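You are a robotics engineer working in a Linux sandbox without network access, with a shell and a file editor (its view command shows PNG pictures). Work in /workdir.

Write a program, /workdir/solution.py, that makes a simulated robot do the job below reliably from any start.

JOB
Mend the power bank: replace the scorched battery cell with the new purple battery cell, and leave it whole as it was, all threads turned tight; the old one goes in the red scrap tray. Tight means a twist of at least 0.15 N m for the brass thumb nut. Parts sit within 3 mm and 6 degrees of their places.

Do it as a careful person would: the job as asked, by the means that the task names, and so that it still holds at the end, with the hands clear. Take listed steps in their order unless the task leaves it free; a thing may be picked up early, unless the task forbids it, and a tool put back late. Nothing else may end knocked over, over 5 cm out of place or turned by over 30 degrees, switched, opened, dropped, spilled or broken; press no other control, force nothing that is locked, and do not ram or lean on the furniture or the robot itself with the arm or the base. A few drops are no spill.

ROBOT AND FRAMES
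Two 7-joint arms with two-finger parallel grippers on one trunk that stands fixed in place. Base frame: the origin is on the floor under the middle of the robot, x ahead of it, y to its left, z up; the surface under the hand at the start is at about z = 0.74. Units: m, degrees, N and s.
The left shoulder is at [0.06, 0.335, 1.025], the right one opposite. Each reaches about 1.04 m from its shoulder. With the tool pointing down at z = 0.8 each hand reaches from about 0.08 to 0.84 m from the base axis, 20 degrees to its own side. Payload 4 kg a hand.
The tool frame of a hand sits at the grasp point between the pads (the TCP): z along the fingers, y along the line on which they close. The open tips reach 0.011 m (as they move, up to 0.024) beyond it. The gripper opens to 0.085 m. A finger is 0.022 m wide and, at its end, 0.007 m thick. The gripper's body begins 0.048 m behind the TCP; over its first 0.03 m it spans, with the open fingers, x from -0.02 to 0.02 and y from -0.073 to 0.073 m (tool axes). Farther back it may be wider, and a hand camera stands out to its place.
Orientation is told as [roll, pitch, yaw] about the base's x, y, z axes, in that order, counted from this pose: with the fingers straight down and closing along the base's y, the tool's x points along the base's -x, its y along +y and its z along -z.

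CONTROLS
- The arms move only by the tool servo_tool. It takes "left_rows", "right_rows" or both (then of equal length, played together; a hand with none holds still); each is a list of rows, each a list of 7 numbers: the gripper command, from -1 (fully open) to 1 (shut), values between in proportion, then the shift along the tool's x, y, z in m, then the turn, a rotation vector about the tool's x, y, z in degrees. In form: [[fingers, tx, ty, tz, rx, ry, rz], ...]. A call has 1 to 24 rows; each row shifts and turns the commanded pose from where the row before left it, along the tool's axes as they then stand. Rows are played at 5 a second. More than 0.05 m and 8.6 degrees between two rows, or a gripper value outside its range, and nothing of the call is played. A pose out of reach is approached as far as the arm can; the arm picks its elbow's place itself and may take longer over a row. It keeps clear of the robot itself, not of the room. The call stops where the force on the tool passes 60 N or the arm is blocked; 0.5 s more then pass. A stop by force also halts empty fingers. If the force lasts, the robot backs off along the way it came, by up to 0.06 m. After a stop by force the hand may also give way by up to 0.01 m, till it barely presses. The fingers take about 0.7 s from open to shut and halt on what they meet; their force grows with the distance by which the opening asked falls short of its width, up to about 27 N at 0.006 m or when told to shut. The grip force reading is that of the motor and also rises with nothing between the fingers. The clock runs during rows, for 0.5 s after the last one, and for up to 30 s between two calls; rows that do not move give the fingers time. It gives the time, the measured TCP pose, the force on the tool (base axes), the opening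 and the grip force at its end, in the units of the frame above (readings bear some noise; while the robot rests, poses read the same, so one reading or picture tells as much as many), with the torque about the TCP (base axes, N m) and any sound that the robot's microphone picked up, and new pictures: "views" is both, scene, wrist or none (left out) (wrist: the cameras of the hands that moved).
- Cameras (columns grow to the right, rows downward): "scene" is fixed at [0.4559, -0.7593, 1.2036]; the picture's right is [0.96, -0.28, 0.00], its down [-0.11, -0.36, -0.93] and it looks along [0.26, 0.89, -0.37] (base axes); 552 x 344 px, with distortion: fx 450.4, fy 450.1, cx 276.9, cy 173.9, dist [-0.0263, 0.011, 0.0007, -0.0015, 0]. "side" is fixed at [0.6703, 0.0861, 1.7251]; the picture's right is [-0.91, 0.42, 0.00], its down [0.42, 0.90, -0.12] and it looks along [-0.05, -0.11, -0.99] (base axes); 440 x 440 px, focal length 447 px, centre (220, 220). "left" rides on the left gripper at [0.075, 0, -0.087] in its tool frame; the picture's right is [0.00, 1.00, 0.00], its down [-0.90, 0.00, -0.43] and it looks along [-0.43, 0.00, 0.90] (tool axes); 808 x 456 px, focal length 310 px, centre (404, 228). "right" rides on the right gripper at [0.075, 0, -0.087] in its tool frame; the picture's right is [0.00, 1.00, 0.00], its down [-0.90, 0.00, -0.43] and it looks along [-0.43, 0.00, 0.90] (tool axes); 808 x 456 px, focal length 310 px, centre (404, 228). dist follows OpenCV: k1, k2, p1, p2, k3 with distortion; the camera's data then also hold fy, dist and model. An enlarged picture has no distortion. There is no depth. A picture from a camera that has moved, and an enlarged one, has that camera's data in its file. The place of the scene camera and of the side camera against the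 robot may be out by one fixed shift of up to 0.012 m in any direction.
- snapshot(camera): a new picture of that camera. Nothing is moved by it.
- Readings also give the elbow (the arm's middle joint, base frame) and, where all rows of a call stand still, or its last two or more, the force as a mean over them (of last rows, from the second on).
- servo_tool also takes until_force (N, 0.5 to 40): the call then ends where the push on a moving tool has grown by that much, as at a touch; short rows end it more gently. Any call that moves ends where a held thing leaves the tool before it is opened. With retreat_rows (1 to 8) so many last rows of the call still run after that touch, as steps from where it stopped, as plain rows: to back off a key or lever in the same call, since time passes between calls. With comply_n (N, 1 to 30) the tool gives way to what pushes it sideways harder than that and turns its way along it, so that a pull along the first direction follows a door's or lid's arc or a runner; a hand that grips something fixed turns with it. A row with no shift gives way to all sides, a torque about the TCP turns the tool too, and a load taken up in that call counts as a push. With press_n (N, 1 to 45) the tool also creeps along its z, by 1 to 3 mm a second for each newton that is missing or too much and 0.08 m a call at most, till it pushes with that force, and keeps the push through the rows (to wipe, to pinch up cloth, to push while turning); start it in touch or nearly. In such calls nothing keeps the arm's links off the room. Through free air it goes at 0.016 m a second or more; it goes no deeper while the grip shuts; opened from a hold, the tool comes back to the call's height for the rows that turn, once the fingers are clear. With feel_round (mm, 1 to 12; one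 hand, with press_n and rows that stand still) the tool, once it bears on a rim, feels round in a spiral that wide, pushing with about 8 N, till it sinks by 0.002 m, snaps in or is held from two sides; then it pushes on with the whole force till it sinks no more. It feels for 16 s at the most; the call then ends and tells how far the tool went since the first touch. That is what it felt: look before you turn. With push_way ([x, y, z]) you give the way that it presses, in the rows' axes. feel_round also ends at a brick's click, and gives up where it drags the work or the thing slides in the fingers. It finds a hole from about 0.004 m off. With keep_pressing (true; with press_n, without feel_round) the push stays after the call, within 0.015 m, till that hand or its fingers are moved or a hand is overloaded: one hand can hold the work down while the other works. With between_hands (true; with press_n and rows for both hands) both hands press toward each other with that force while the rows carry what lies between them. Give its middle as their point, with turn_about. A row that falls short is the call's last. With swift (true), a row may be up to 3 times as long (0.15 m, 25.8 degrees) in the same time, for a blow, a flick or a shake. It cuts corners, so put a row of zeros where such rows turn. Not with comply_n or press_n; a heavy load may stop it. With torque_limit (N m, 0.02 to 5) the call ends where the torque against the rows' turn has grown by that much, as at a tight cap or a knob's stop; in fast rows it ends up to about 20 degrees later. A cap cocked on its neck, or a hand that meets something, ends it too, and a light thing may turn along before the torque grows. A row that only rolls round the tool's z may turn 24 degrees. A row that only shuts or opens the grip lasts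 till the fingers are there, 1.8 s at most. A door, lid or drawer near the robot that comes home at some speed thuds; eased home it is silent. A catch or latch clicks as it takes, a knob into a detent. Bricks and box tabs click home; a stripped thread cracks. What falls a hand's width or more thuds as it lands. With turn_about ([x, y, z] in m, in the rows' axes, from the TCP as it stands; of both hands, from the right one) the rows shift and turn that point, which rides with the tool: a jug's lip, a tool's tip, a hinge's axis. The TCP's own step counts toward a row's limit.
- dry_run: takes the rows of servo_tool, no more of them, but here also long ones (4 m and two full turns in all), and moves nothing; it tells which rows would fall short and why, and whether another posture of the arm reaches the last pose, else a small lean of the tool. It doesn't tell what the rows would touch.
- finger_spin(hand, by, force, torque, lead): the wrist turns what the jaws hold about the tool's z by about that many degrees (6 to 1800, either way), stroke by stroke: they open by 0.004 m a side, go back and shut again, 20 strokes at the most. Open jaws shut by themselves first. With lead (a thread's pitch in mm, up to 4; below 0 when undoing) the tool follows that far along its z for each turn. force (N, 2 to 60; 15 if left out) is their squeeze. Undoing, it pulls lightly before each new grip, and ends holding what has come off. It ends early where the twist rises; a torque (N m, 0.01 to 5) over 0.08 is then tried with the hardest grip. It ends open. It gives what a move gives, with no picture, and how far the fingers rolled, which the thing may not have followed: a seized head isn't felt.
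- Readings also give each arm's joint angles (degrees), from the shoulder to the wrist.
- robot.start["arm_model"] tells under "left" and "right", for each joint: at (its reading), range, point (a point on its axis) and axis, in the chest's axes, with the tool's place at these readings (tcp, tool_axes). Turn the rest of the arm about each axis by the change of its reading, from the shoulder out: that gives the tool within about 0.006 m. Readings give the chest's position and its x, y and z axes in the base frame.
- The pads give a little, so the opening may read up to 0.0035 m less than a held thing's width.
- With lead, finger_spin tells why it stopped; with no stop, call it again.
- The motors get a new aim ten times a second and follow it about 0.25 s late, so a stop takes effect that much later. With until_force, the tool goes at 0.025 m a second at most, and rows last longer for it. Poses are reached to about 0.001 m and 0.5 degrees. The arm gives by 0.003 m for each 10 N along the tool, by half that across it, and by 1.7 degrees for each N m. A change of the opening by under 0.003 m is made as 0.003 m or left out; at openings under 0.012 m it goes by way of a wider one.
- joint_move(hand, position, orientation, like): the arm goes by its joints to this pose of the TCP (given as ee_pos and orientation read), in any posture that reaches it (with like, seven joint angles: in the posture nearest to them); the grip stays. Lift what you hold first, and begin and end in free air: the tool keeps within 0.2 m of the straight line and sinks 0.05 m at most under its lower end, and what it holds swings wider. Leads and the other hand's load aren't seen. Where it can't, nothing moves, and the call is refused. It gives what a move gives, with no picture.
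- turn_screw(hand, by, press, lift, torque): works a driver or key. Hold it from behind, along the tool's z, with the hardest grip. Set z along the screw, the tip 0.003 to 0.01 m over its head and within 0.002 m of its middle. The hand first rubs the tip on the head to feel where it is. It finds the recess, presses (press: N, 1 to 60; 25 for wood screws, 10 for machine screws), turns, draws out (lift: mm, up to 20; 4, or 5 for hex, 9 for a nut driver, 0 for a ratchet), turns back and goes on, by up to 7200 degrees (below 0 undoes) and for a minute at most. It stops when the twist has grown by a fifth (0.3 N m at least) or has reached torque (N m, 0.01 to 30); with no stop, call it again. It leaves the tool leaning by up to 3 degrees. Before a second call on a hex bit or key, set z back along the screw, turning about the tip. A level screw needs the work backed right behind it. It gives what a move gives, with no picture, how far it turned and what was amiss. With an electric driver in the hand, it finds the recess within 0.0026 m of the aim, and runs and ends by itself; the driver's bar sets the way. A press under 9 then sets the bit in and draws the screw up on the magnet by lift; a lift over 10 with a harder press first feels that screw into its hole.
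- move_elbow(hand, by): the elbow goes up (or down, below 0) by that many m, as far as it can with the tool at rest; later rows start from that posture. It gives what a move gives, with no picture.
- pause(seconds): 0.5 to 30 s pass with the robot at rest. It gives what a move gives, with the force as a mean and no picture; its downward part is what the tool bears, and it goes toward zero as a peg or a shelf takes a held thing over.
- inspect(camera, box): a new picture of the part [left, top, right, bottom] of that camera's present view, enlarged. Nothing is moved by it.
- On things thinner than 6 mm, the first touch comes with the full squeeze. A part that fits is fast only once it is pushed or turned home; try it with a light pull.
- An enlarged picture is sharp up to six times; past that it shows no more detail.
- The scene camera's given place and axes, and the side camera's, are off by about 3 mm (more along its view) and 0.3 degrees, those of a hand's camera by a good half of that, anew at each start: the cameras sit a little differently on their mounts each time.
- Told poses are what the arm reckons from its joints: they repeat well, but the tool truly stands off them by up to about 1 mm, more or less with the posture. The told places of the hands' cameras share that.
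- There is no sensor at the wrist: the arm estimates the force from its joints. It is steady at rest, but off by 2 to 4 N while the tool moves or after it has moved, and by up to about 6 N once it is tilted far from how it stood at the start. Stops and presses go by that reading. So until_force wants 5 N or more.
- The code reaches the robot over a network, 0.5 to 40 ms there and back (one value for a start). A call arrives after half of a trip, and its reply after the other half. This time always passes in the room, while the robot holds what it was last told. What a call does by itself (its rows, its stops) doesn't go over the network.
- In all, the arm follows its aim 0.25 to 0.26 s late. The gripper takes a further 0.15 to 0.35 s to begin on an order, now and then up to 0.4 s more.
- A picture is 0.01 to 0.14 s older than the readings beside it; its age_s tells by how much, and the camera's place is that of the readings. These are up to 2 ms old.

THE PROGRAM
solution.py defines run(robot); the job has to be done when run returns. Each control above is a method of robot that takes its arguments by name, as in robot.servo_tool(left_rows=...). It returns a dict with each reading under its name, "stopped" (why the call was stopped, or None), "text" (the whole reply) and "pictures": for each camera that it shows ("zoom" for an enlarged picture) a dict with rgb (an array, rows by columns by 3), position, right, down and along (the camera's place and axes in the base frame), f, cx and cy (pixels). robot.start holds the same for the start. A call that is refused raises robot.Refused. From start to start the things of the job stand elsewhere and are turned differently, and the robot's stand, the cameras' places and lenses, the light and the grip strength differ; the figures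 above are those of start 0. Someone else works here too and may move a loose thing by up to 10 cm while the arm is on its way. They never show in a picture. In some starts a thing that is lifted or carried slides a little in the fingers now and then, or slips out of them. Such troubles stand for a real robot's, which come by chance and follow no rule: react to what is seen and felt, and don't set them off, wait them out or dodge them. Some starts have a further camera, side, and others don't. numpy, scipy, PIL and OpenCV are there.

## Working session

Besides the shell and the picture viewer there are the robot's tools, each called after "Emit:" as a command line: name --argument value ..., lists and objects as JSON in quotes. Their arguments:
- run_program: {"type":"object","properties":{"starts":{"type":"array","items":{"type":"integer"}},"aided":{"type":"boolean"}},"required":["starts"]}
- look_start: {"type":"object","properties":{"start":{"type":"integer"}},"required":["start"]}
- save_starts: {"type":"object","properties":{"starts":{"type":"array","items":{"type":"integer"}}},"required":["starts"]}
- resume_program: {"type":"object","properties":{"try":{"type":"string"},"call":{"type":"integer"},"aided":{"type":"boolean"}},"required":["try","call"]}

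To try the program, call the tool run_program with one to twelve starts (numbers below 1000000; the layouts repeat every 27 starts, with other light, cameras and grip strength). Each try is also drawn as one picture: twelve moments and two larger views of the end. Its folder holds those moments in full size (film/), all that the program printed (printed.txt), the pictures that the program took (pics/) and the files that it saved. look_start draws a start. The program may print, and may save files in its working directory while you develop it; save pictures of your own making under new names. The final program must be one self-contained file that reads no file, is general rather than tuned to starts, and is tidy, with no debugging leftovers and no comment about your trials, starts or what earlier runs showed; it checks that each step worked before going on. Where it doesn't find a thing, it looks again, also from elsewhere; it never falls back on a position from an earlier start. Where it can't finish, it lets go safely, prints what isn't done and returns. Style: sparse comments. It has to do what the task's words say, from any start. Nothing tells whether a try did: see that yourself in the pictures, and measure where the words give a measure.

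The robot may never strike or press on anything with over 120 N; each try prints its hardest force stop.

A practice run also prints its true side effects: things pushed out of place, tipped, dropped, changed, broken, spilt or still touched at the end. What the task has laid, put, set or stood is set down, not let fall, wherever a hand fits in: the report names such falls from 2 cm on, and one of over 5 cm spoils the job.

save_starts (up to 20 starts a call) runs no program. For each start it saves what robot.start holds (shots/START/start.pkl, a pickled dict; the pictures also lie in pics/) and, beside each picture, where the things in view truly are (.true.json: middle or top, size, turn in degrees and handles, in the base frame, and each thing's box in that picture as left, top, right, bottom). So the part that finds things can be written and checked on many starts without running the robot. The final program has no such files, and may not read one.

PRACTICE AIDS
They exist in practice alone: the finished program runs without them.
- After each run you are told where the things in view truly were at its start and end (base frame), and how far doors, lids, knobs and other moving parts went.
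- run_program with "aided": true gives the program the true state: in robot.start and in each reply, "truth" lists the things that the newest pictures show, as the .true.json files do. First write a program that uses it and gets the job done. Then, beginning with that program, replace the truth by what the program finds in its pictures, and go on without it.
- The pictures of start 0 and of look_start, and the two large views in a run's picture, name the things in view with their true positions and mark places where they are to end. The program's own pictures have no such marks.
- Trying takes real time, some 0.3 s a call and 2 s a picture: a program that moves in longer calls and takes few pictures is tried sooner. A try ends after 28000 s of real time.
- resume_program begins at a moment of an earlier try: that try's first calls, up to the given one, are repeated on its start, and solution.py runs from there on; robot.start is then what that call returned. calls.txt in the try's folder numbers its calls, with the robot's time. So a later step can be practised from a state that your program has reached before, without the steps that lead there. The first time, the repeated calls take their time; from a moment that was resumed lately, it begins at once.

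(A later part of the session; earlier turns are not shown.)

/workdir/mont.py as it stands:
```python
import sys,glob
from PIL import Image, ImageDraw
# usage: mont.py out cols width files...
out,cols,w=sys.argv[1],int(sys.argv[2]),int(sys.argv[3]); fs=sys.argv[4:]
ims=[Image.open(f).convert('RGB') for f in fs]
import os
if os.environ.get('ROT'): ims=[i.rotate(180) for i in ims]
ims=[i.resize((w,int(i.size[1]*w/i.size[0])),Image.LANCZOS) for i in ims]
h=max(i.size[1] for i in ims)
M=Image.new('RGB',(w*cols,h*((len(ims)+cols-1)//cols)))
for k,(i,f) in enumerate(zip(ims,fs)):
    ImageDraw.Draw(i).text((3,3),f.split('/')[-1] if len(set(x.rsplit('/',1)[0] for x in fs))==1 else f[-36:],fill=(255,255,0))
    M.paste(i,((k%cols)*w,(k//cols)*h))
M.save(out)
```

Emit:
run_program --starts '[324,325,326,327,328,329,330,331,332,333,334,335]' --aided true

```text
start 324: the program ran to its end; ended at 2261 s after 947 calls; force stops 0; side effects: none; picture: runs/037_start324/film.png
truly, at the start (base frame, m): power bank cover middle [0.655, -0.04, 0.766], turned -90.0 degrees; purple battery cell middle [0.851, -0.23, 0.749], turned -125.0 degrees; brass thumb nut middle [0.655, 0.081, 0.79], turned -90.0 degrees; brass thumb nut middle [0.655, -0.161, 0.79], turned -90.0 degrees; red scrap tray inside top [0.737, 0.15, 0.749], turned -90.0 degrees; power bank middle [0.655, -0.04, 0.77], turned -90.0 degrees; cell cradle middle [0.725, -0.24, 0.75], turned -90.0 degrees; blue work mat middle [0.665, -0.04, 0.742], turned -90.0 degrees; red scrap tray middle [0.737, 0.15, 0.758], turned -90.0 degrees
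truly, at the end (base frame, m): power bank cover middle [0.683, -0.037, 0.766], turned -89.0 degrees; purple battery cell middle [0.683, -0.037, 0.758], turned -89.0 degrees; brass thumb nut middle [0.681, 0.084, 0.79], turned 119.0 degrees; brass thumb nut middle [0.684, -0.158, 0.79], turned 36.0 degrees; scorched battery cell middle [0.741, 0.156, 0.758], turned -88.0 degrees; red scrap tray inside top [0.741, 0.151, 0.749], turned -87.0 degrees; cell cradle middle [0.726, -0.24, 0.75], turned -90.0 degrees
Setback: harness dropped the nut (tilt)
Setback: harness dropped the retainer (tilt)
Setback: harness dropped the board (over)
Setback: harness dropped the cover (over)
Done: the new cell is in, the bank is shut tight and the scorched cell lies in the tray.

start 325: the program ran to its end; ended at 1286 s after 436 calls; force stops 0; side effects: none; picture: runs/037_start325/film.png
truly, at the start (base frame, m): power bank cover middle [0.705, 0.06, 0.766], turned -90.0 degrees; purple battery cell middle [0.834, -0.025, 0.754], turned 144.0 degrees; brass thumb nut middle [0.705, 0.181, 0.79], turned -90.0 degrees; brass thumb nut middle [0.705, -0.061, 0.79], turned -90.0 degrees; red scrap tray inside top [0.725, 0.275, 0.749], turned -77.0 degrees; red scrap tray middle [0.725, 0.275, 0.758], turned -77.0 degrees; cell cradle middle [0.775, -0.14, 0.75], turned -90.0 degrees; power bank middle [0.705, 0.06, 0.77], turned -90.0 degrees; blue work mat middle [0.715, 0.06, 0.742], turned -90.0 degrees
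truly, at the end (base frame, m): power bank cover middle [0.705, 0.061, 0.766], turned -90.0 degrees; purple battery cell middle [0.834, -0.025, 0.754], turned 144.0 degrees; brass thumb nut middle [0.793, 0.179, 0.751], turned 150.0 degrees; brass thumb nut middle [0.708, -0.132, 0.751], turned -126.0 degrees; red scrap tray inside top [0.725, 0.275, 0.749], turned -77.0 degrees; red scrap tray middle [0.725, 0.275, 0.758], turned -77.0 degrees
Setback: the nut slipped from the fingers
Setback: harness dropped the nut (level)
Stopped: the nut cannot be laid straight. Not done: take a nut off; take the cover off; take the board off; take the retainer off; find the scorched cell; put the scorched cell in the tray; put the new cell in; put the retainer back; put the board back; put the cover back; screw a nut on tight; screw a nut on tight

start 326: the program ran to its end; ended at 1650 s after 797 calls; force stops 0; side effects: none; picture: runs/037_start326/film.png
truly, at the start (base frame, m): power bank cover middle [0.605, 0.11, 0.766], turned -90.0 degrees; purple battery cell middle [0.68, 0.021, 0.754], turned 147.0 degrees; brass thumb nut middle [0.605, 0.231, 0.79], turned -90.0 degrees; brass thumb nut middle [0.605, -0.011, 0.79], turned -90.0 degrees; red scrap tray inside top [0.703, 0.202, 0.749], turned 68.0 degrees; power bank middle [0.605, 0.11, 0.77], turned -90.0 degrees; red scrap tray middle [0.703, 0.202, 0.758], turned 68.0 degrees; blue work mat middle [0.615, 0.11, 0.742], turned -90.0 degrees; cell cradle middle [0.675, -0.09, 0.75], turned -90.0 degrees
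truly, at the end (base frame, m): power bank cover middle [0.6, 0.109, 0.766], turned -91.0 degrees; purple battery cell middle [0.6, 0.109, 0.758], turned -91.0 degrees; brass thumb nut middle [0.603, 0.23, 0.79], turned -135.0 degrees; brass thumb nut middle [0.598, -0.012, 0.79], turned 5.0 degrees; scorched battery cell middle [0.719, 0.194, 0.758], turned -141.0 degrees; red scrap tray inside top [0.721, 0.195, 0.749], turned 69.0 degrees; power bank middle [0.6, 0.109, 0.77], turned -91.0 degrees; blue work mat middle [0.616, 0.111, 0.742], turned -90.0 degrees; red scrap tray middle [0.721, 0.195, 0.758], turned 69.0 degrees
Setback: harness dropped the nut (level)
solution.py:1628: UserWarning: Gimbal lock detected. Setting third angle to zero since it is not possible to uniquely determine all angles.
  merit, grip = self.choose_grip(part, grips)
Setback: harness dropped the cover (level)
Setback: the fingers missed the cover
Setback: harness dropped the nut (tilt)
Done: the new cell is in, the bank is shut tight and the scorched cell lies in the tray.

start 327: the simulator could not run this start; take another

start 328: the program ran to its end; ended at 883 s after 357 calls; force stops 0; side effects: none; picture: runs/037_start328/film.png
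truly, at the start (base frame, m): power bank cover middle [0.655, -0.04, 0.766], turned -90.0 degrees; purple battery cell middle [0.786, -0.152, 0.754], turned 77.0 degrees; brass thumb nut middle [0.655, 0.081, 0.79], turned -90.0 degrees; brass thumb nut middle [0.655, -0.161, 0.79], turned -90.0 degrees; red scrap tray inside top [0.737, 0.15, 0.749], turned -90.0 degrees; red scrap tray middle [0.737, 0.15, 0.758], turned -90.0 degrees; power bank middle [0.655, -0.04, 0.77], turned -90.0 degrees; blue work mat middle [0.665, -0.04, 0.742], turned -90.0 degrees
truly, at the end (base frame, m): cell retainer middle [0.592, -0.215, 0.748], turned -90.0 degrees; charge board middle [0.723, -0.056, 0.748], turned -90.0 degrees; power bank cover middle [0.564, 0.04, 0.762], turned -90.0 degrees; purple battery cell middle [0.655, 0.031, 0.758], turned -90.0 degrees; purple battery cell middle [0.786, -0.152, 0.754], turned 77.0 degrees; purple battery cell middle [0.654, -0.111, 0.758], turned -90.0 degrees; brass thumb nut middle [0.654, 0.151, 0.751], turned -80.0 degrees; brass thumb nut middle [0.655, -0.231, 0.751], turned -115.0 degrees; scorched battery cell middle [0.614, 0.07, 0.754], turned -93.0 degrees; red scrap tray inside top [0.737, 0.15, 0.749], turned -90.0 degrees; cell cradle middle [0.725, -0.24, 0.75], turned -90.0 degrees; red scrap tray middle [0.737, 0.15, 0.758], turned -90.0 degrees
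Setback: harness dropped the scorched cell (level)
Setback: something is in the fingers' way at the scorched cell
Setback: something is in the fingers' way at the scorched cell
Setback: something is in the fingers' way at the scorched cell
Setback: something is in the fingers' way at the scorched cell
Setback: something is in the fingers' way at the scorched cell
Setback: something is in the fingers' way at the scorched cell
Setback: something is in the fingers' way at the scorched cell
Stopped: too many setbacks. Not done: put the scorched cell in the tray; put the new cell in; put the retainer back; put the board back; put the cover back; screw a nut on tight; screw a nut on tight

start 329: the program ran to its end; ended at 2349 s after 1097 calls; force stops 0; side effects: none; picture: runs/037_start329/film.png
truly, at the start (base frame, m): power bank cover middle [0.655, 0.01, 0.766], turned -90.0 degrees; purple battery cell middle [0.653, -0.22, 0.754], turned -97.0 degrees; brass thumb nut middle [0.655, 0.131, 0.79], turned -90.0 degrees; brass thumb nut middle [0.655, -0.111, 0.79], turned -90.0 degrees; red scrap tray inside top [0.737, 0.2, 0.749], turned -90.0 degrees; cell cradle middle [0.725, -0.19, 0.75], turned -90.0 degrees; power bank middle [0.655, 0.01, 0.77], turned -90.0 degrees; blue work mat middle [0.665, 0.01, 0.742], turned -90.0 degrees; red scrap tray middle [0.737, 0.2, 0.758], turned -90.0 degrees
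truly, at the end (base frame, m): power bank cover middle [0.637, 0.01, 0.766], turned -90.0 degrees; purple battery cell middle [0.637, 0.01, 0.758], turned -91.0 degrees; brass thumb nut middle [0.638, 0.131, 0.79], turned 3.0 degrees; brass thumb nut middle [0.636, -0.111, 0.79], turned 62.0 degrees; scorched battery cell middle [0.66, 0.21, 0.758], turned -14.0 degrees; red scrap tray inside top [0.658, 0.21, 0.749], turned 166.0 degrees; red scrap tray middle [0.658, 0.21, 0.758], turned 166.0 degrees; cell cradle middle [0.725, -0.19, 0.75], turned -90.0 degrees
Setback: harness dropped the nut (level)
Setback: harness dropped the cover (tilt)
Setback: harness dropped the board (level)
Setback: harness dropped the scorched cell (tilt)
Setback: the tray is not where it was
Setback: the tray is not where it was
Setback: the scorched cell does not lie where it was put
Setback: something is in the way of the scorched cell
Setback: something is in the way of the scorched cell
Setback: harness dropped the nut (tilt)
Done: the new cell is in, the bank is shut tight and the scorched cell lies in the tray.

start 330: the program ran to its end; ended at 1253 s after 354 calls; force stops 0; side effects: none; picture: runs/037_start330/film.png
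truly, at the start (base frame, m): power bank cover middle [0.605, 0.06, 0.766], turned -90.0 degrees; purple battery cell middle [0.612, -0.142, 0.754], turned -92.0 degrees; brass thumb nut middle [0.605, 0.181, 0.79], turned -90.0 degrees; brass thumb nut middle [0.605, -0.061, 0.79], turned -90.0 degrees; red scrap tray inside top [0.711, 0.136, 0.749], turned 156.0 degrees; power bank middle [0.605, 0.06, 0.77], turned -90.0 degrees; blue work mat middle [0.615, 0.06, 0.742], turned -90.0 degrees; cell cradle middle [0.675, -0.14, 0.75], turned -90.0 degrees; red scrap tray middle [0.711, 0.136, 0.758], turned 156.0 degrees
truly, at the end (base frame, m): cell retainer middle [0.624, 0.061, 0.771], turned -84.0 degrees; charge board middle [0.604, 0.038, 0.76], turned -84.0 degrees; power bank cover middle [0.579, -0.002, 0.762], turned -89.0 degrees; purple battery cell middle [0.612, -0.142, 0.754], turned -92.0 degrees; brass thumb nut middle [0.611, 0.266, 0.751], turned -6.0 degrees; brass thumb nut middle [0.717, -0.059, 0.751], turned -127.0 degrees; red scrap tray inside top [0.711, 0.136, 0.749], turned 156.0 degrees; cell cradle middle [0.675, -0.14, 0.75], turned -90.0 degrees; red scrap tray middle [0.711, 0.136, 0.758], turned 156.0 degrees; power bank middle [0.623, 0.062, 0.77], turned -84.0 degrees; blue work mat middle [0.615, 0.06, 0.742], turned -90.0 degrees
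Setback: harness dropped the nut (tilt)
Setback: something is in the fingers' way at the cover
Setback: harness dropped the board (level)
Setback: the fingers missed the cover
Setback: the cover slipped from the fingers
Stopped: the board is nowhere to be seen. Not done: take the board off; take the retainer off; find the scorched cell; put the scorched cell in the tray; put the new cell in; put the retainer back; put the board back; put the cover back; screw a nut on tight; screw a nut on tight

start 331: the program ran to its end; ended at 603 s after 202 calls; force stops 0; side effects: none; picture: runs/037_start331/film.png
truly, at the start (base frame, m): power bank cover middle [0.605, -0.04, 0.766], turned -90.0 degrees; purple battery cell middle [0.592, -0.199, 0.754], turned 7.0 degrees; brass thumb nut middle [0.605, 0.081, 0.79], turned -90.0 degrees; brass thumb nut middle [0.605, -0.161, 0.79], turned -90.0 degrees; red scrap tray inside top [0.709, 0.073, 0.749], turned -61.0 degrees; cell cradle middle [0.675, -0.24, 0.75], turned -90.0 degrees; power bank middle [0.605, -0.04, 0.77], turned -90.0 degrees; blue work mat middle [0.615, -0.04, 0.742], turned -90.0 degrees; red scrap tray middle [0.709, 0.073, 0.758], turned -61.0 degrees
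truly, at the end (base frame, m): power bank cover middle [0.605, -0.04, 0.766], turned -90.0 degrees; purple battery cell middle [0.592, -0.199, 0.754], turned 7.0 degrees; brass thumb nut middle [0.604, 0.15, 0.751], turned -84.0 degrees; brass thumb nut middle [0.669, -0.152, 0.751], turned -135.0 degrees; red scrap tray inside top [0.709, 0.073, 0.749], turned -61.0 degrees; cell cradle middle [0.675, -0.24, 0.75], turned -90.0 degrees
Setback: harness dropped the cover (tilt)
Stopped: the bank is nowhere to be seen. Not done: take the cover off; take the board off; take the retainer off; find the scorched cell; put the scorched cell in the tray; put the new cell in; put the retainer back; put the board back; put the cover back; screw a nut on tight; screw a nut on tight

start 332: the program did not end by itself; ended at 281 s after 102 calls; force stops 0; side effects: none; picture: runs/037_start332/film.png
truly, at the start (base frame, m): power bank cover middle [0.555, -0.09, 0.766], turned -90.0 degrees; purple battery cell middle [0.672, -0.317, 0.754], turned -100.0 degrees; brass thumb nut middle [0.555, 0.031, 0.79], turned -90.0 degrees; brass thumb nut middle [0.555, -0.211, 0.79], turned -90.0 degrees; red scrap tray inside top [0.577, 0.117, 0.749], turned -164.0 degrees; red scrap tray middle [0.577, 0.117, 0.758], turned -164.0 degrees; cell cradle middle [0.625, -0.29, 0.75], turned -90.0 degrees; power bank middle [0.555, -0.09, 0.77], turned -90.0 degrees; blue work mat middle [0.565, -0.09, 0.742], turned -90.0 degrees
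truly, at the end (base frame, m): power bank cover middle [0.555, -0.09, 0.766], turned -90.0 degrees; purple battery cell middle [0.672, -0.317, 0.754], turned -100.0 degrees; brass thumb nut middle [0.555, 0.031, 0.79], turned -90.0 degrees; brass thumb nut middle [0.538, -0.154, 0.79], turned -149.0 degrees; red scrap tray inside top [0.577, 0.117, 0.749], turned -164.0 degrees; cell cradle middle [0.625, -0.29, 0.75], turned -90.0 degrees; red scrap tray middle [0.577, 0.117, 0.758], turned -164.0 degrees; power bank middle [0.555, -0.09, 0.77], turned -90.0 degrees; blue work mat middle [0.565, -0.09, 0.742], turned -90.0 degrees
Setback: harness dropped the nut (level)

start 333: the simulator could not run this start; take another

start 334: the program ran to its end; ended at 1332 s after 474 calls; force stops 0; side effects: none; picture: runs/037_start334/film.png
truly, at the start (base frame, m): power bank cover middle [0.655, -0.09, 0.766], turned -90.0 degrees; purple battery cell middle [0.761, -0.186, 0.754], turned 46.0 degrees; brass thumb nut middle [0.655, 0.031, 0.79], turned -90.0 degrees; brass thumb nut middle [0.655, -0.211, 0.79], turned -90.0 degrees; red scrap tray inside top [0.739, 0.064, 0.749], turned -78.0 degrees; cell cradle middle [0.725, -0.29, 0.75], turned -90.0 degrees; red scrap tray middle [0.739, 0.064, 0.758], turned -78.0 degrees; power bank middle [0.655, -0.09, 0.77], turned -90.0 degrees; blue work mat middle [0.665, -0.09, 0.742], turned -90.0 degrees
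truly, at the end (base frame, m): cell retainer middle [0.608, -0.285, 0.748], turned -45.0 degrees; charge board middle [0.607, 0.133, 0.748], turned -180.0 degrees; power bank cover middle [0.583, -0.036, 0.762], turned -90.0 degrees; purple battery cell middle [0.647, -0.019, 0.758], turned -87.0 degrees; purple battery cell middle [0.761, -0.186, 0.754], turned 46.0 degrees; purple battery cell middle [0.654, -0.161, 0.758], turned -87.0 degrees; brass thumb nut middle [0.704, -0.02, 0.751], turned -108.0 degrees; brass thumb nut middle [0.579, -0.197, 0.751], turned 157.0 degrees; scorched battery cell middle [0.684, 0.048, 0.754], turned -72.0 degrees; red scrap tray inside top [0.742, 0.065, 0.749], turned -79.0 degrees; cell cradle middle [0.725, -0.29, 0.75], turned -90.0 degrees; power bank middle [0.65, -0.09, 0.77], turned -87.0 degrees; blue work mat middle [0.666, -0.09, 0.742], turned -90.0 degrees
Setback: harness dropped the nut (tilt)
Setback: harness dropped the nut (tilt)
Setback: harness dropped the scorched cell (tilt)
Setback: the left hand does not reach its place
Setback: the left hand does not reach its place
Setback: the left hand does not reach its place
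Setback: something is in the fingers' way at the scorched cell
Setback: something is in the fingers' way at the scorched cell
Setback: something is in the fingers' way at the scorched cell
Setback: something is in the fingers' way at the scorched cell
Stopped: too many setbacks. Not done: put the scorched cell in the tray; put the new cell in; put the retainer back; put the board back; put the cover back; screw a nut on tight; screw a nut on tight

start 335: the simulator could not run this start; take another
```

```bash
cd /workdir; free -g | head -2; nproc; tail -5 runs/037_start332/log.txt | cut -c1-200; cat runs/037_start332/printed.txt | tail -3; ls runs/037_start327 runs/037_start333; grep -E 'DROP|LOCATED|>> (make_room|lay|turn_over|shut_round|find)|!! [sl]' runs/037_start325/log.txt | cut -c1-170
```

```text
               total        used        free      shared  buff/cache   available
Mem:               3           0           3           0           0           3
2
[  99  275.1] >> set_right nut
[ 100  276.4]    L joint_ 0  [439.8 400.  979.9] [0.1, -0.1, 180.0] F [0.9, 0.2, 0.6] gap 50.4 q7 8.4    
[ 101  279.3]    R servo_ 8  [ 440.9 -399.6  979.3] [-0.1, -0.1, -179.6] F [0.0, -0.7, 0.6] gap 85.2 q7 13.7    
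[ 102  280.8]    R joint_ 0  [ 440.6 -399.6  980.2] [-0.1, -0.1, 179.9] F [-0.4, 0.4, 0.8] gap 85.2 q7 8.3    
[ 102  280.8] >> choose_grip nut
Setback: harness dropped the nut (level)
runs/037_start327:
fits.pkl
log.txt
pics
printed.txt
solution.py

runs/037_start333:
fits.pkl
log.txt
pics
printed.txt
solution.py
[   7   26.8] >> find mat
[  12   37.9] >> find bank
[  12   37.9] >> find tray
[  15   59.1] >> find new cell
[  21   72.4] >> find cradle
[  80  245.3] !! set_down the nut slipped from the fingers
[  99  280.8] LOCATED nut True  [   2.75 -191.61    0.      0.      0.     -6.31] tilt 0 true 0 err 1
[ 155  512.8] DROP nut level [ 26.7  111.59  48.82  -0.2    0.3    8.96]
[ 170  556.0] LOCATED nut True  [ 83.88 147.45   0.     0.     0.    13.43] tilt 0 true 0 err 1
[ 175  572.2] >> shut_round nut
[ 179  579.7] >> lay left
[ 202  645.8] LOCATED nut True  [ 83.83 134.43   0.     0.     0.   -59.86] tilt 0 true 0 err 1
[ 207  657.7] >> shut_round nut
[ 211  665.6] >> lay left
[ 233  742.4] LOCATED nut True  [ 83.99 134.89   0.     0.     0.   -83.46] tilt 0 true 0 err 1
[ 238  757.5] >> shut_round nut
[ 242  766.6] >> lay left
[ 264  838.6] LOCATED nut True  [ 82.76 134.23   0.     0.     0.     5.59] tilt 0 true 0 err 1
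[ 269  851.7] >> shut_round nut
[ 273  859.4] >> lay left
[ 295  931.9] LOCATED nut True  [ 82.45 133.69   0.     0.     0.     5.06] tilt 0 true 0 err 1
[ 300  945.9] >> shut_round nut
[ 304  954.5] >> lay left
[ 326 1018.0] LOCATED nut True  [ 79.24 124.3    0.     0.     0.    64.05] tilt 0 true 0 err 1
[ 331 1032.3] >> shut_round nut
[ 335 1039.8] >> lay left
[ 357 1095.2] LOCATED nut True  [ 79.48 126.15   0.     0.     0.    78.55] tilt 0 true 0 err 1
[ 362 1107.0] >> shut_round nut
[ 366 1114.6] >> lay left
[ 388 1171.0] LOCATED nut True  [ 85.8  116.22   0.     0.     0.    59.09] tilt 0 true 0 err 1
[ 393 1183.9] >> shut_round nut
[ 397 1191.5] >> lay left
[ 419 1249.5] LOCATED nut True  [ 83.77 118.7    0.     0.     0.   -15.  ] tilt 0 true 0 err 1
[ 424 1262.8] >> shut_round nut
[ 428 1271.0] >> lay left
```

```bash
cd /workdir && sed -n '/DROP nut level/,$p' runs/037_start325/log.txt | grep -E '   grip|choose_grip|LOCATED' | head -14 | cut -c1-150; tail -3 runs/037_start327/log.txt | cut -c1-200;  tail -3 runs/037_start333/log.txt | cut -c1-200; tail -3 runs/037_start335/log.txt | cut -c1-200; grep -E "LOCATED|DROP" runs/037_start332/log.txt | cut -c1-200; dmesg 2>/dev/null | tail -5
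```

```text
[ 170  556.0] LOCATED nut True  [ 83.88 147.45   0.     0.     0.    13.43] tilt 0 true 0 err 1
[ 170  556.0] >> choose_grip nut
[ 170  556.0]    grip 6.5 right [  0.    -0.    26.88 180.     0.   -30.  ] 35.4
[ 170  556.0] >> choose_grip nut
[ 173  564.9] >> choose_grip nut
[ 173  564.9]    grip 5.7 left [ -1.48   2.56  27.15 180.    -9.   -60.  ] 35
[ 202  645.8] LOCATED nut True  [ 83.83 134.43   0.     0.     0.   -59.86] tilt 0 true 0 err 1
[ 202  645.8] >> choose_grip nut
[ 202  645.8]    grip 6.5 right [  0.    -0.    26.88 180.     0.   -30.  ] 35.4
[ 202  645.8] >> choose_grip nut
[ 205  651.9] >> choose_grip nut
[ 205  651.9]    grip 5.5 left [ -2.56  -1.48  27.15 180.    -9.    30.  ] 35
[ 233  742.4] LOCATED nut True  [ 83.99 134.89   0.     0.     0.   -83.46] tilt 0 true 0 err 1
[ 233  742.4] >> choose_grip nut
[ 104  314.1]    R servo_ 3  [665.3 -36.7 835. ] [0.4, 0.0, 110.6] F [0.4, -0.1, 0.9] gap 35.1 q7 -90.7    
[ 105  316.7]    R servo_ 9 {'until_force': 6} [665.3 -36.6 809.7] [0.5, 0.0, 110.6] F [0.7, -0.6, 2.0] gap 35.1 q7 -90.5    
[ 106  318.1]    R servo_ 1  [665.4 -36.6 810.1] [0.4, 0.0, 110.6] F [0.7, -0.8, 2.4] gap 24.7 q7 -90.5    
[  96  280.4]    R servo_ 9  [ 440.2 -400.3  979.6] [0.1, -0.1, -179.9] F [-1.4, 0.0, -0.7] gap 85.3 q7 21.2    
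[  97  283.6]    L servo_ 12  [580.4  19.  888.1] [5.8, 10.5, -179.5] F [-0.2, 0.7, -1.1] gap 85.3 q7 -36.8    
[  99  287.2]    L servo_ 12  [439.4 399.6 980.6] [-0.1, 0.4, -179.9] F [1.4, -1.5, -1.2] gap 85.3 q7 8.8    
[  96  263.2]    judge [15, 16, 17, 18] [654.48 -61.8  790.47  -2.55  -0.08  42.21] 0.86 2.00
[  97  280.4]    R servo_ 6  [616.8 -82.4 978.3] [-5.1, 11.0, 179.3] F [0.4, 0.0, 0.7] gap 85.2 q7 -7.6    
[  98  280.4] fit#39 nut pic [19] play 20 score 0.85 [653.74 -60.88 788.05   1.13  -0.23 -51.99] moved [-0.67 -0.29 -2.39 -0.   -0.   -6.24] ERR [-0.4  0.1 -0.5] yaw -26.0 tilt 0 31.4s
[  84  241.2] DROP nut level [-15.65 -63.45  50.22  -0.2   -0.2   -4.37]
[  99  275.1] LOCATED nut True  [-17.37 -63.46  37.96  -0.16  -0.13  91.04] tilt 0 true 0 err 1
```

```bash
cd /workdir && for s in 328 334; do echo == $s; sed -n '/DROP scorched/,$p' runs/037_start$s/log.txt | grep -E 'DROP|LOCATED|   grip|TOUCH|!! close_on|fit#.*scorched' | grep -vE "grip 7" | head -14 | cut -c1-200; done; for s in 330 331; do echo == $s;  grep -E 'DROP|LOCATED|>> (make_room|lay|turn_over|shut_round|find)|!! (cl|shut|set_r|find)' runs/037_start$s/log.txt | tail -n +6 | cut -c1-170; done
```

```text
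== 328
[ 225  559.2] DROP scorched cell level [-26.09 118.18  57.68  -0.     0.     3.03]
[ 244  606.7] fit#58 scorched cell pic [38] play 20 score 0.57 [612.2   71.87 754.62  -0.11   0.01   0.2 ] moved [-1.21  0.65 -0.28  0.   -0.    2.81] ERR [-1.8  1.9  0.6] yaw 3.2 tilt 87 0.1s
[ 245  606.7] fit#59 scorched cell pic [39] play 9 score 0.76 [613.56  71.65 755.36   0.86  -2.12  -2.88] moved [ 1.36 -0.22  0.74  0.97 -2.12 -3.08] ERR [-0.4  1.7  1.4] yaw 0.2 tilt 87 0.2s
[ 245  606.7] LOCATED scorched cell True  [-40.1  110.27   9.3    0.     0.    -2.91] tilt 0 true 87 err 2
[ 245  606.7]    grip -7.2 right [ -0.    10.15  38.39 180.   -10.    90.  ] 51
[ 245  606.7]    grip 4.8 right [  0.    -0.    24.87 180.     0.    -0.  ] 37
[ 256  631.2]    L servo_ 10 {'until_force': 6} [565.   10.4 790.8] [0.2, 0.2, 90.0] F [-1.6, -0.5, 1.3] gap 40.1 q7 42.3 stopped in row 10 (left hand): TOUCH   
[ 264  643.2] fit#67 scorched cell pic [40] play 9 score 0.50 [612.14  71.33 752.81  -0.79   0.01  -2.71] moved [-1.4  -0.39 -1.49 -0.79  0.01  0.13] ERR [-1.9  1.3 -1.2] yaw 0.3 tilt 87 0.1s
[ 278  708.9] LOCATED cover True  [-89.47  80.25   0.     0.     0.    -0.17] tilt 0 true 0 err 1
[ 278  708.9]    grip 5.8 left [  0.    12.    36.82 180.     0.    90.  ] 51
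[ 278  708.9]    grip 4.8 right [  0.    -0.    24.87 180.     0.    -0.  ] 37
[ 278  708.9]    grip -14.6 left [  0.     0.    18.69 180.     0.    90.  ] 28
[ 281  719.2] fit#71 scorched cell pic [46] play 9 score 0.69 [614.46  70.09 754.39  -0.11  -0.    -2.95] moved [ 2.38 -1.13  0.09 -0.11 -0.   -0.24] ERR [0.5 0.1 0.4] yaw 0.0 tilt 87 0.2s
[ 287  725.8]    L servo_ 9 {'until_force': 6} [614.2  70.1 799. ] [0.1, -0.4, -92.8] F [-1.8, -3.1, 2.0] gap 28.3 q7 -108.5 stopped in row 2 (left hand): TOUCH   
== 334
[ 344 1001.2] DROP scorched cell tilt [ -4.19 123.74  66.71   4.99 -24.73   8.41]
[ 363 1055.3] fit#93 scorched cell pic [71] play 20 score 0.50 [683.13  47.58 754.47  -0.8   -0.    17.99] moved [-0.16  0.8  -0.21 -0.   -0.   -0.08] ERR [-0.9 -0.4  0.5] yaw -0.0 tilt 86 0.2s
[ 364 1055.3] fit#94 scorched cell pic [72] play 9 score 0.79 [682.65  47.21 754.35  -0.83   1.7   17.72] moved [-0.57 -0.2  -0.13 -0.02  1.7  -0.24] ERR [-1.4 -0.8  0.3] yaw -0.3 tilt 86 0.2s
[ 364 1055.3] LOCATED scorched cell True  [ 30.67 137.68   9.3    0.     0.    16.77] tilt 0 true 86 err 2
[ 364 1055.3]    grip 3.0 right [  0.    -0.    26.88 180.     0.   -30.  ] 35.4
[ 364 1055.3]    grip -43.0 left [ -0.    -0.    18.69 180.     0.   -90.  ] 28
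[ 367 1065.6] fit#95 scorched cell pic [73] play 9 score 0.83 [683.35  48.24 754.69  -0.44   0.    17.75] moved [ 0.98  0.77  0.39 -0.44  0.    0.01] ERR [-0.7  0.2  0.7] yaw -0.3 tilt 86 0.2s
[ 370 1070.7] !! close_on the left hand does not reach its place
[ 374 1079.1] fit#104 scorched cell pic [74] play 9 score 0.39 [685.    46.71 754.76  -0.92   0.    17.81] moved [ 1.11 -1.96  0.46 -0.92  0.    0.06] ERR [ 1.  -1.3  0.8] yaw -0.2 tilt 86 0.1s
[ 374 1079.1]    grip 3.1 right [  0.    -0.    26.88 180.     0.   -30.  ] 35.4
[ 374 1079.1]    grip -35.4 left [ -0.    -0.    18.69 180.     0.   -90.  ] 28
[ 377 1094.2] fit#106 scorched cell pic [75] play 9 score 0.87 [682.56  47.43 754.22  -0.29   0.    17.66] moved [-2.1   1.43 -0.08 -0.29  0.   -0.15] ERR [-1.4 -0.6  0.2] yaw -0.3 tilt 86 0.2s
[ 382 1101.3] !! close_on the left hand does not reach its place
[ 386 1109.8] fit#115 scorched cell pic [76] play 9 score 0.48 [685.    46.62 754.61  -1.15   0.    17.8 ] moved [ 2.08 -1.51  0.31 -1.15  0.    0.14] ERR [ 1.  -1.4  0.6] yaw -0.2 tilt 86 0.1s
== 330
[ 141  403.6] DROP nut tilt [ -8.   136.94  53.55  11.9  -22.8    4.95]
[ 156  439.6] LOCATED nut True  [  6.68 205.09   0.     0.     0.   -66.09] tilt 0 true 0 err 1
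[ 174  473.7] >> shut_round cover
[ 176  477.0] !! shut_round something is in the fingers' way at the cover
[ 180  483.0] >> find cover
[ 202  534.1] DROP board level [-24.12 -20.01  48.73  -0.1    0.2    5.81]
[ 213  565.3] LOCATED board True  [ -27.35  -22.27   15.61  179.63  -76.93 -178.91] tilt 103 true 105 err 1
[ 218  587.3] >> shut_round cover
[ 221  593.4] !! shut_round the fingers missed the cover
[ 221  593.4] !! set_right the fingers missed the cover
[ 244  671.9] LOCATED board True  [-17.78 -21.08  15.99   8.57 -74.39  -8.92] tilt 75 true 78 err 2
[ 249  694.2] >> shut_round cover
[ 253  700.8] !! set_right the cover slipped from the fingers
[ 271  771.6] LOCATED cover True  [-36.27 -62.11   0.     0.     0.    -0.04] tilt 0 true 0 err 1
[ 301  889.4] LOCATED board False  [-24.51 -20.89  15.99   8.57 -74.39  -9.02] tilt 75 true 84 err 18
[ 301  889.4] >> find board
[ 353 1223.8] !! find the board is nowhere to be seen
== 331
[ 163  450.2] DROP cover tilt [-0.21  0.05 38.46  0.1   0.    0.1 ]
[ 167  456.1] >> find bank
[ 201  599.4] !! find the bank is nowhere to be seen
```

```bash
cd /workdir && A=$(ls runs/037_start328/pics/*left.png | tail -1); B=$(ls runs/037_start334/pics/*left.png | tail -1); ls runs/037_start330/pics/*.png | sed -n '24,34p' | xargs -n1 basename | tr '\n' ' '; C=$(ls runs/037_start330/pics/*.png | grep -v zoom | sed -n '12p'); D=$(ls runs/037_start331/pics/*.png | grep -v zoom | tail -11 | head -1); echo $A $B $C $D; python mont.py /tmp/m.png 2 760 $A $B $C $D; sed -n '/DROP nut/,/DROP board/p' runs/037_start330/log.txt | grep -E 'fit#|   grip|>> [^cl]' | cut -c1-150 | sed -n '8,32p'; grep -B12 'DROP cover' runs/037_start331/log.txt | cut -c1-150
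```

```text
182_zoom.png 184_zoom.png 186_zoom.png 188_left.png 189_zoom.png 193_left.png 204_left.png 215_left.png 217_left.png 222_right.png 226_left.png runs/037_start328/pics/319_left.png runs/037_start334/pics/410_left.png runs/037_start330/pics/043_left.png runs/037_start331/pics/213_left.png
[ 155  439.6] fit#43 nut pic [23] play 20 score 1.00 [610.61 265.86 745.94   1.39   0.37 -61.62] moved [ 0.23  0.28  0.08 -0.01 -0.   -4.44] ERR [-0.5
[ 156  439.6] fit#44 nut pic [24] play 9 score 1.00 [610.23 265.69 744.66  -0.37  -0.02 -65.82] moved [-0.02 -0.44 -1.26 -1.74 -0.5  -4.19] ERR [-0.7 
[ 156  439.6]    grip 5.1 right [  0.     0.    26.88 180.     0.    90.  ] 35.4
[ 156  439.6]    grip 7.4 left [  0.     0.    26.88 180.     0.    60.  ] 35.4
[ 156  439.6] >> unscrew nut
[ 156  439.6] >> take_off nut
[ 156  439.6] >> take_off cover
[ 156  439.6] >> plan_places
[ 156  439.6]    grip 7.4 left [  0.    12.    36.82 180.     0.    90.  ] 51
[ 159  446.0] fit#45 cover pic [25] play 9 score 1.00 [604.91  60.75 748.87  -0.04   0.01   0.15] moved [ 0.4   0.18 -0.13 -0.04  0.01 -0.12] ERR [-0.
[ 164  455.0] >> park left
[ 164  455.0] >> park left
[ 164  455.0] >> set_down left
[ 170  463.6] fit#46 cover pic [26] play 9 score 0.50 [532.92  60.3  744.76  -0.09   0.01   0.2 ] moved [ 0.12 -0.4  -0.24 -0.09  0.01  0.16] ERR [-0.
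[ 170  463.6]    grip 7.5 left [  0.    30.    45.94 180.     0.   -90.  ] 51
[ 174  473.7] >> shut_round cover
[ 176  477.0] >> recover
[ 177  478.3] >> review
[ 180  483.0] fit#47 bank pic [27] play 9 score 0.90 [604.42  60.98 745.47  -0.16  -0.19   0.3 ] moved [-0.48  0.24  0.47 -0.16 -0.19  0.14] ERR [-0.7
[ 180  483.0] fit#48 tray pic [27] play 9 score 0.97 [709.86 136.04 748.74   0.05  -0.07  65.73] moved [-0.62  0.12  0.03  0.02  0.    0.03] ERR [-1.1
[ 180  483.0] fit#49 cradle pic [27] play 9 score 1.00 [ 674.93 -140.35  745.82   -0.1    -0.      0.1 ] moved [-0.17 -0.82  0.82 -0.1  -0.    0.04] E
[ 180  483.0] fit#50 cover pic [27] play 9 score 0.09 [542.05  54.27 745.94   0.02   0.01  -2.14] moved [ 9.1  -6.06  0.94  0.02  0.01 -2.34] ERR [-8.
[ 180  483.0] fit#51 nut pic [27] play 9 score 0.90 [716.1  -58.26 746.76  -0.05  -0.03  -7.01] moved [-0.31 -0.47  1.76 -0.05 -0.03 -0.23] ERR [-0.9 
[ 180  483.0] fit#52 nut pic [27] play 9 score 1.00 [610.   266.66 742.63  -0.01  -0.03 -68.25] moved [-0.99  0.19 -2.37 -0.01 -0.03 -2.43] ERR [-1.  
[ 180  483.0] fit#53 new cell pic [27] play 9 score 0.91 [ 611.93 -140.88  755.79   -0.02   -0.     -1.61] moved [-0.25 -0.53  1.49 -0.02 -0.    0.4 ]
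[ 153  435.1]    R servo_ 3  [605.3 -28.5 810.5] [0.1, 0.0, -89.6] F [0.4, 2.1, 0.2] gap 50.3 q7 57.1    
[ 154  436.0]    R servo_ 2  [605.2 -28.3 810.6] [0.1, 0.1, -89.6] F [0.3, 2.0, 0.2] gap 50.3 q7 57.1    
[ 155  437.7]    R servo_ 2  [605.2 -28.3 810.6] [0.1, 0.1, -89.6] F [0.4, 2.0, 0.2] gap 50.3 q7 57.1    
[ 156  438.6]    R servo_ 2  [605.7 -28.9 810.3] [0.1, 0.1, -89.6] F [-0.7, 2.8, 0.2] gap 50.3 q7 57.2    
[ 157  440.9]    R servo_ 9 {'until_force': 6} [605.9 -28.4 785. ] [0.1, 0.0, -89.6] F [-0.7, 2.8, 0.7] gap 50.3 q7 56.9    
[ 158  442.6]    R servo_ 1  [605.9 -28.4 785.1] [0.0, 0.0, -89.6] F [-0.6, 2.9, 0.8] gap 40.1 q7 57.0    
[ 159  445.1]    R servo_ 10  [605.8 -28.2 820.5] [0.1, 0.1, -89.6] F [-1.5, 5.0, -2.9] gap 40.1 q7 57.1    
[ 159  445.1] >> park right
[ 160  446.2]    R servo_ 3  [606.  -27.8 826.8] [0.1, 0.1, -89.6] F [-2.1, 5.3, -2.9] gap 40.1 q7 57.1    
[ 161  447.4]    R servo_ 3  [605.5 -28.5 820.3] [0.0, 0.1, -89.6] F [-2.6, 5.1, -2.1] gap 40.1 q7 57.1    
[ 162  448.7]    R servo_ 1  [605.4 -28.5 820.3] [0.1, 0.1, -89.6] F [-2.6, 5.1, -1.0] gap 65.2 q7 57.1    
[ 163  450.2]    R servo_ 5  [605.4 -28.5 820.2] [0.0, 0.1, -89.6] F [-2.6, 5.0, -1.0] gap 65.2 q7 57.1    
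[ 163  450.2] DROP cover tilt [-0.21  0.05 38.46  0.1   0.    0.1 ]
```

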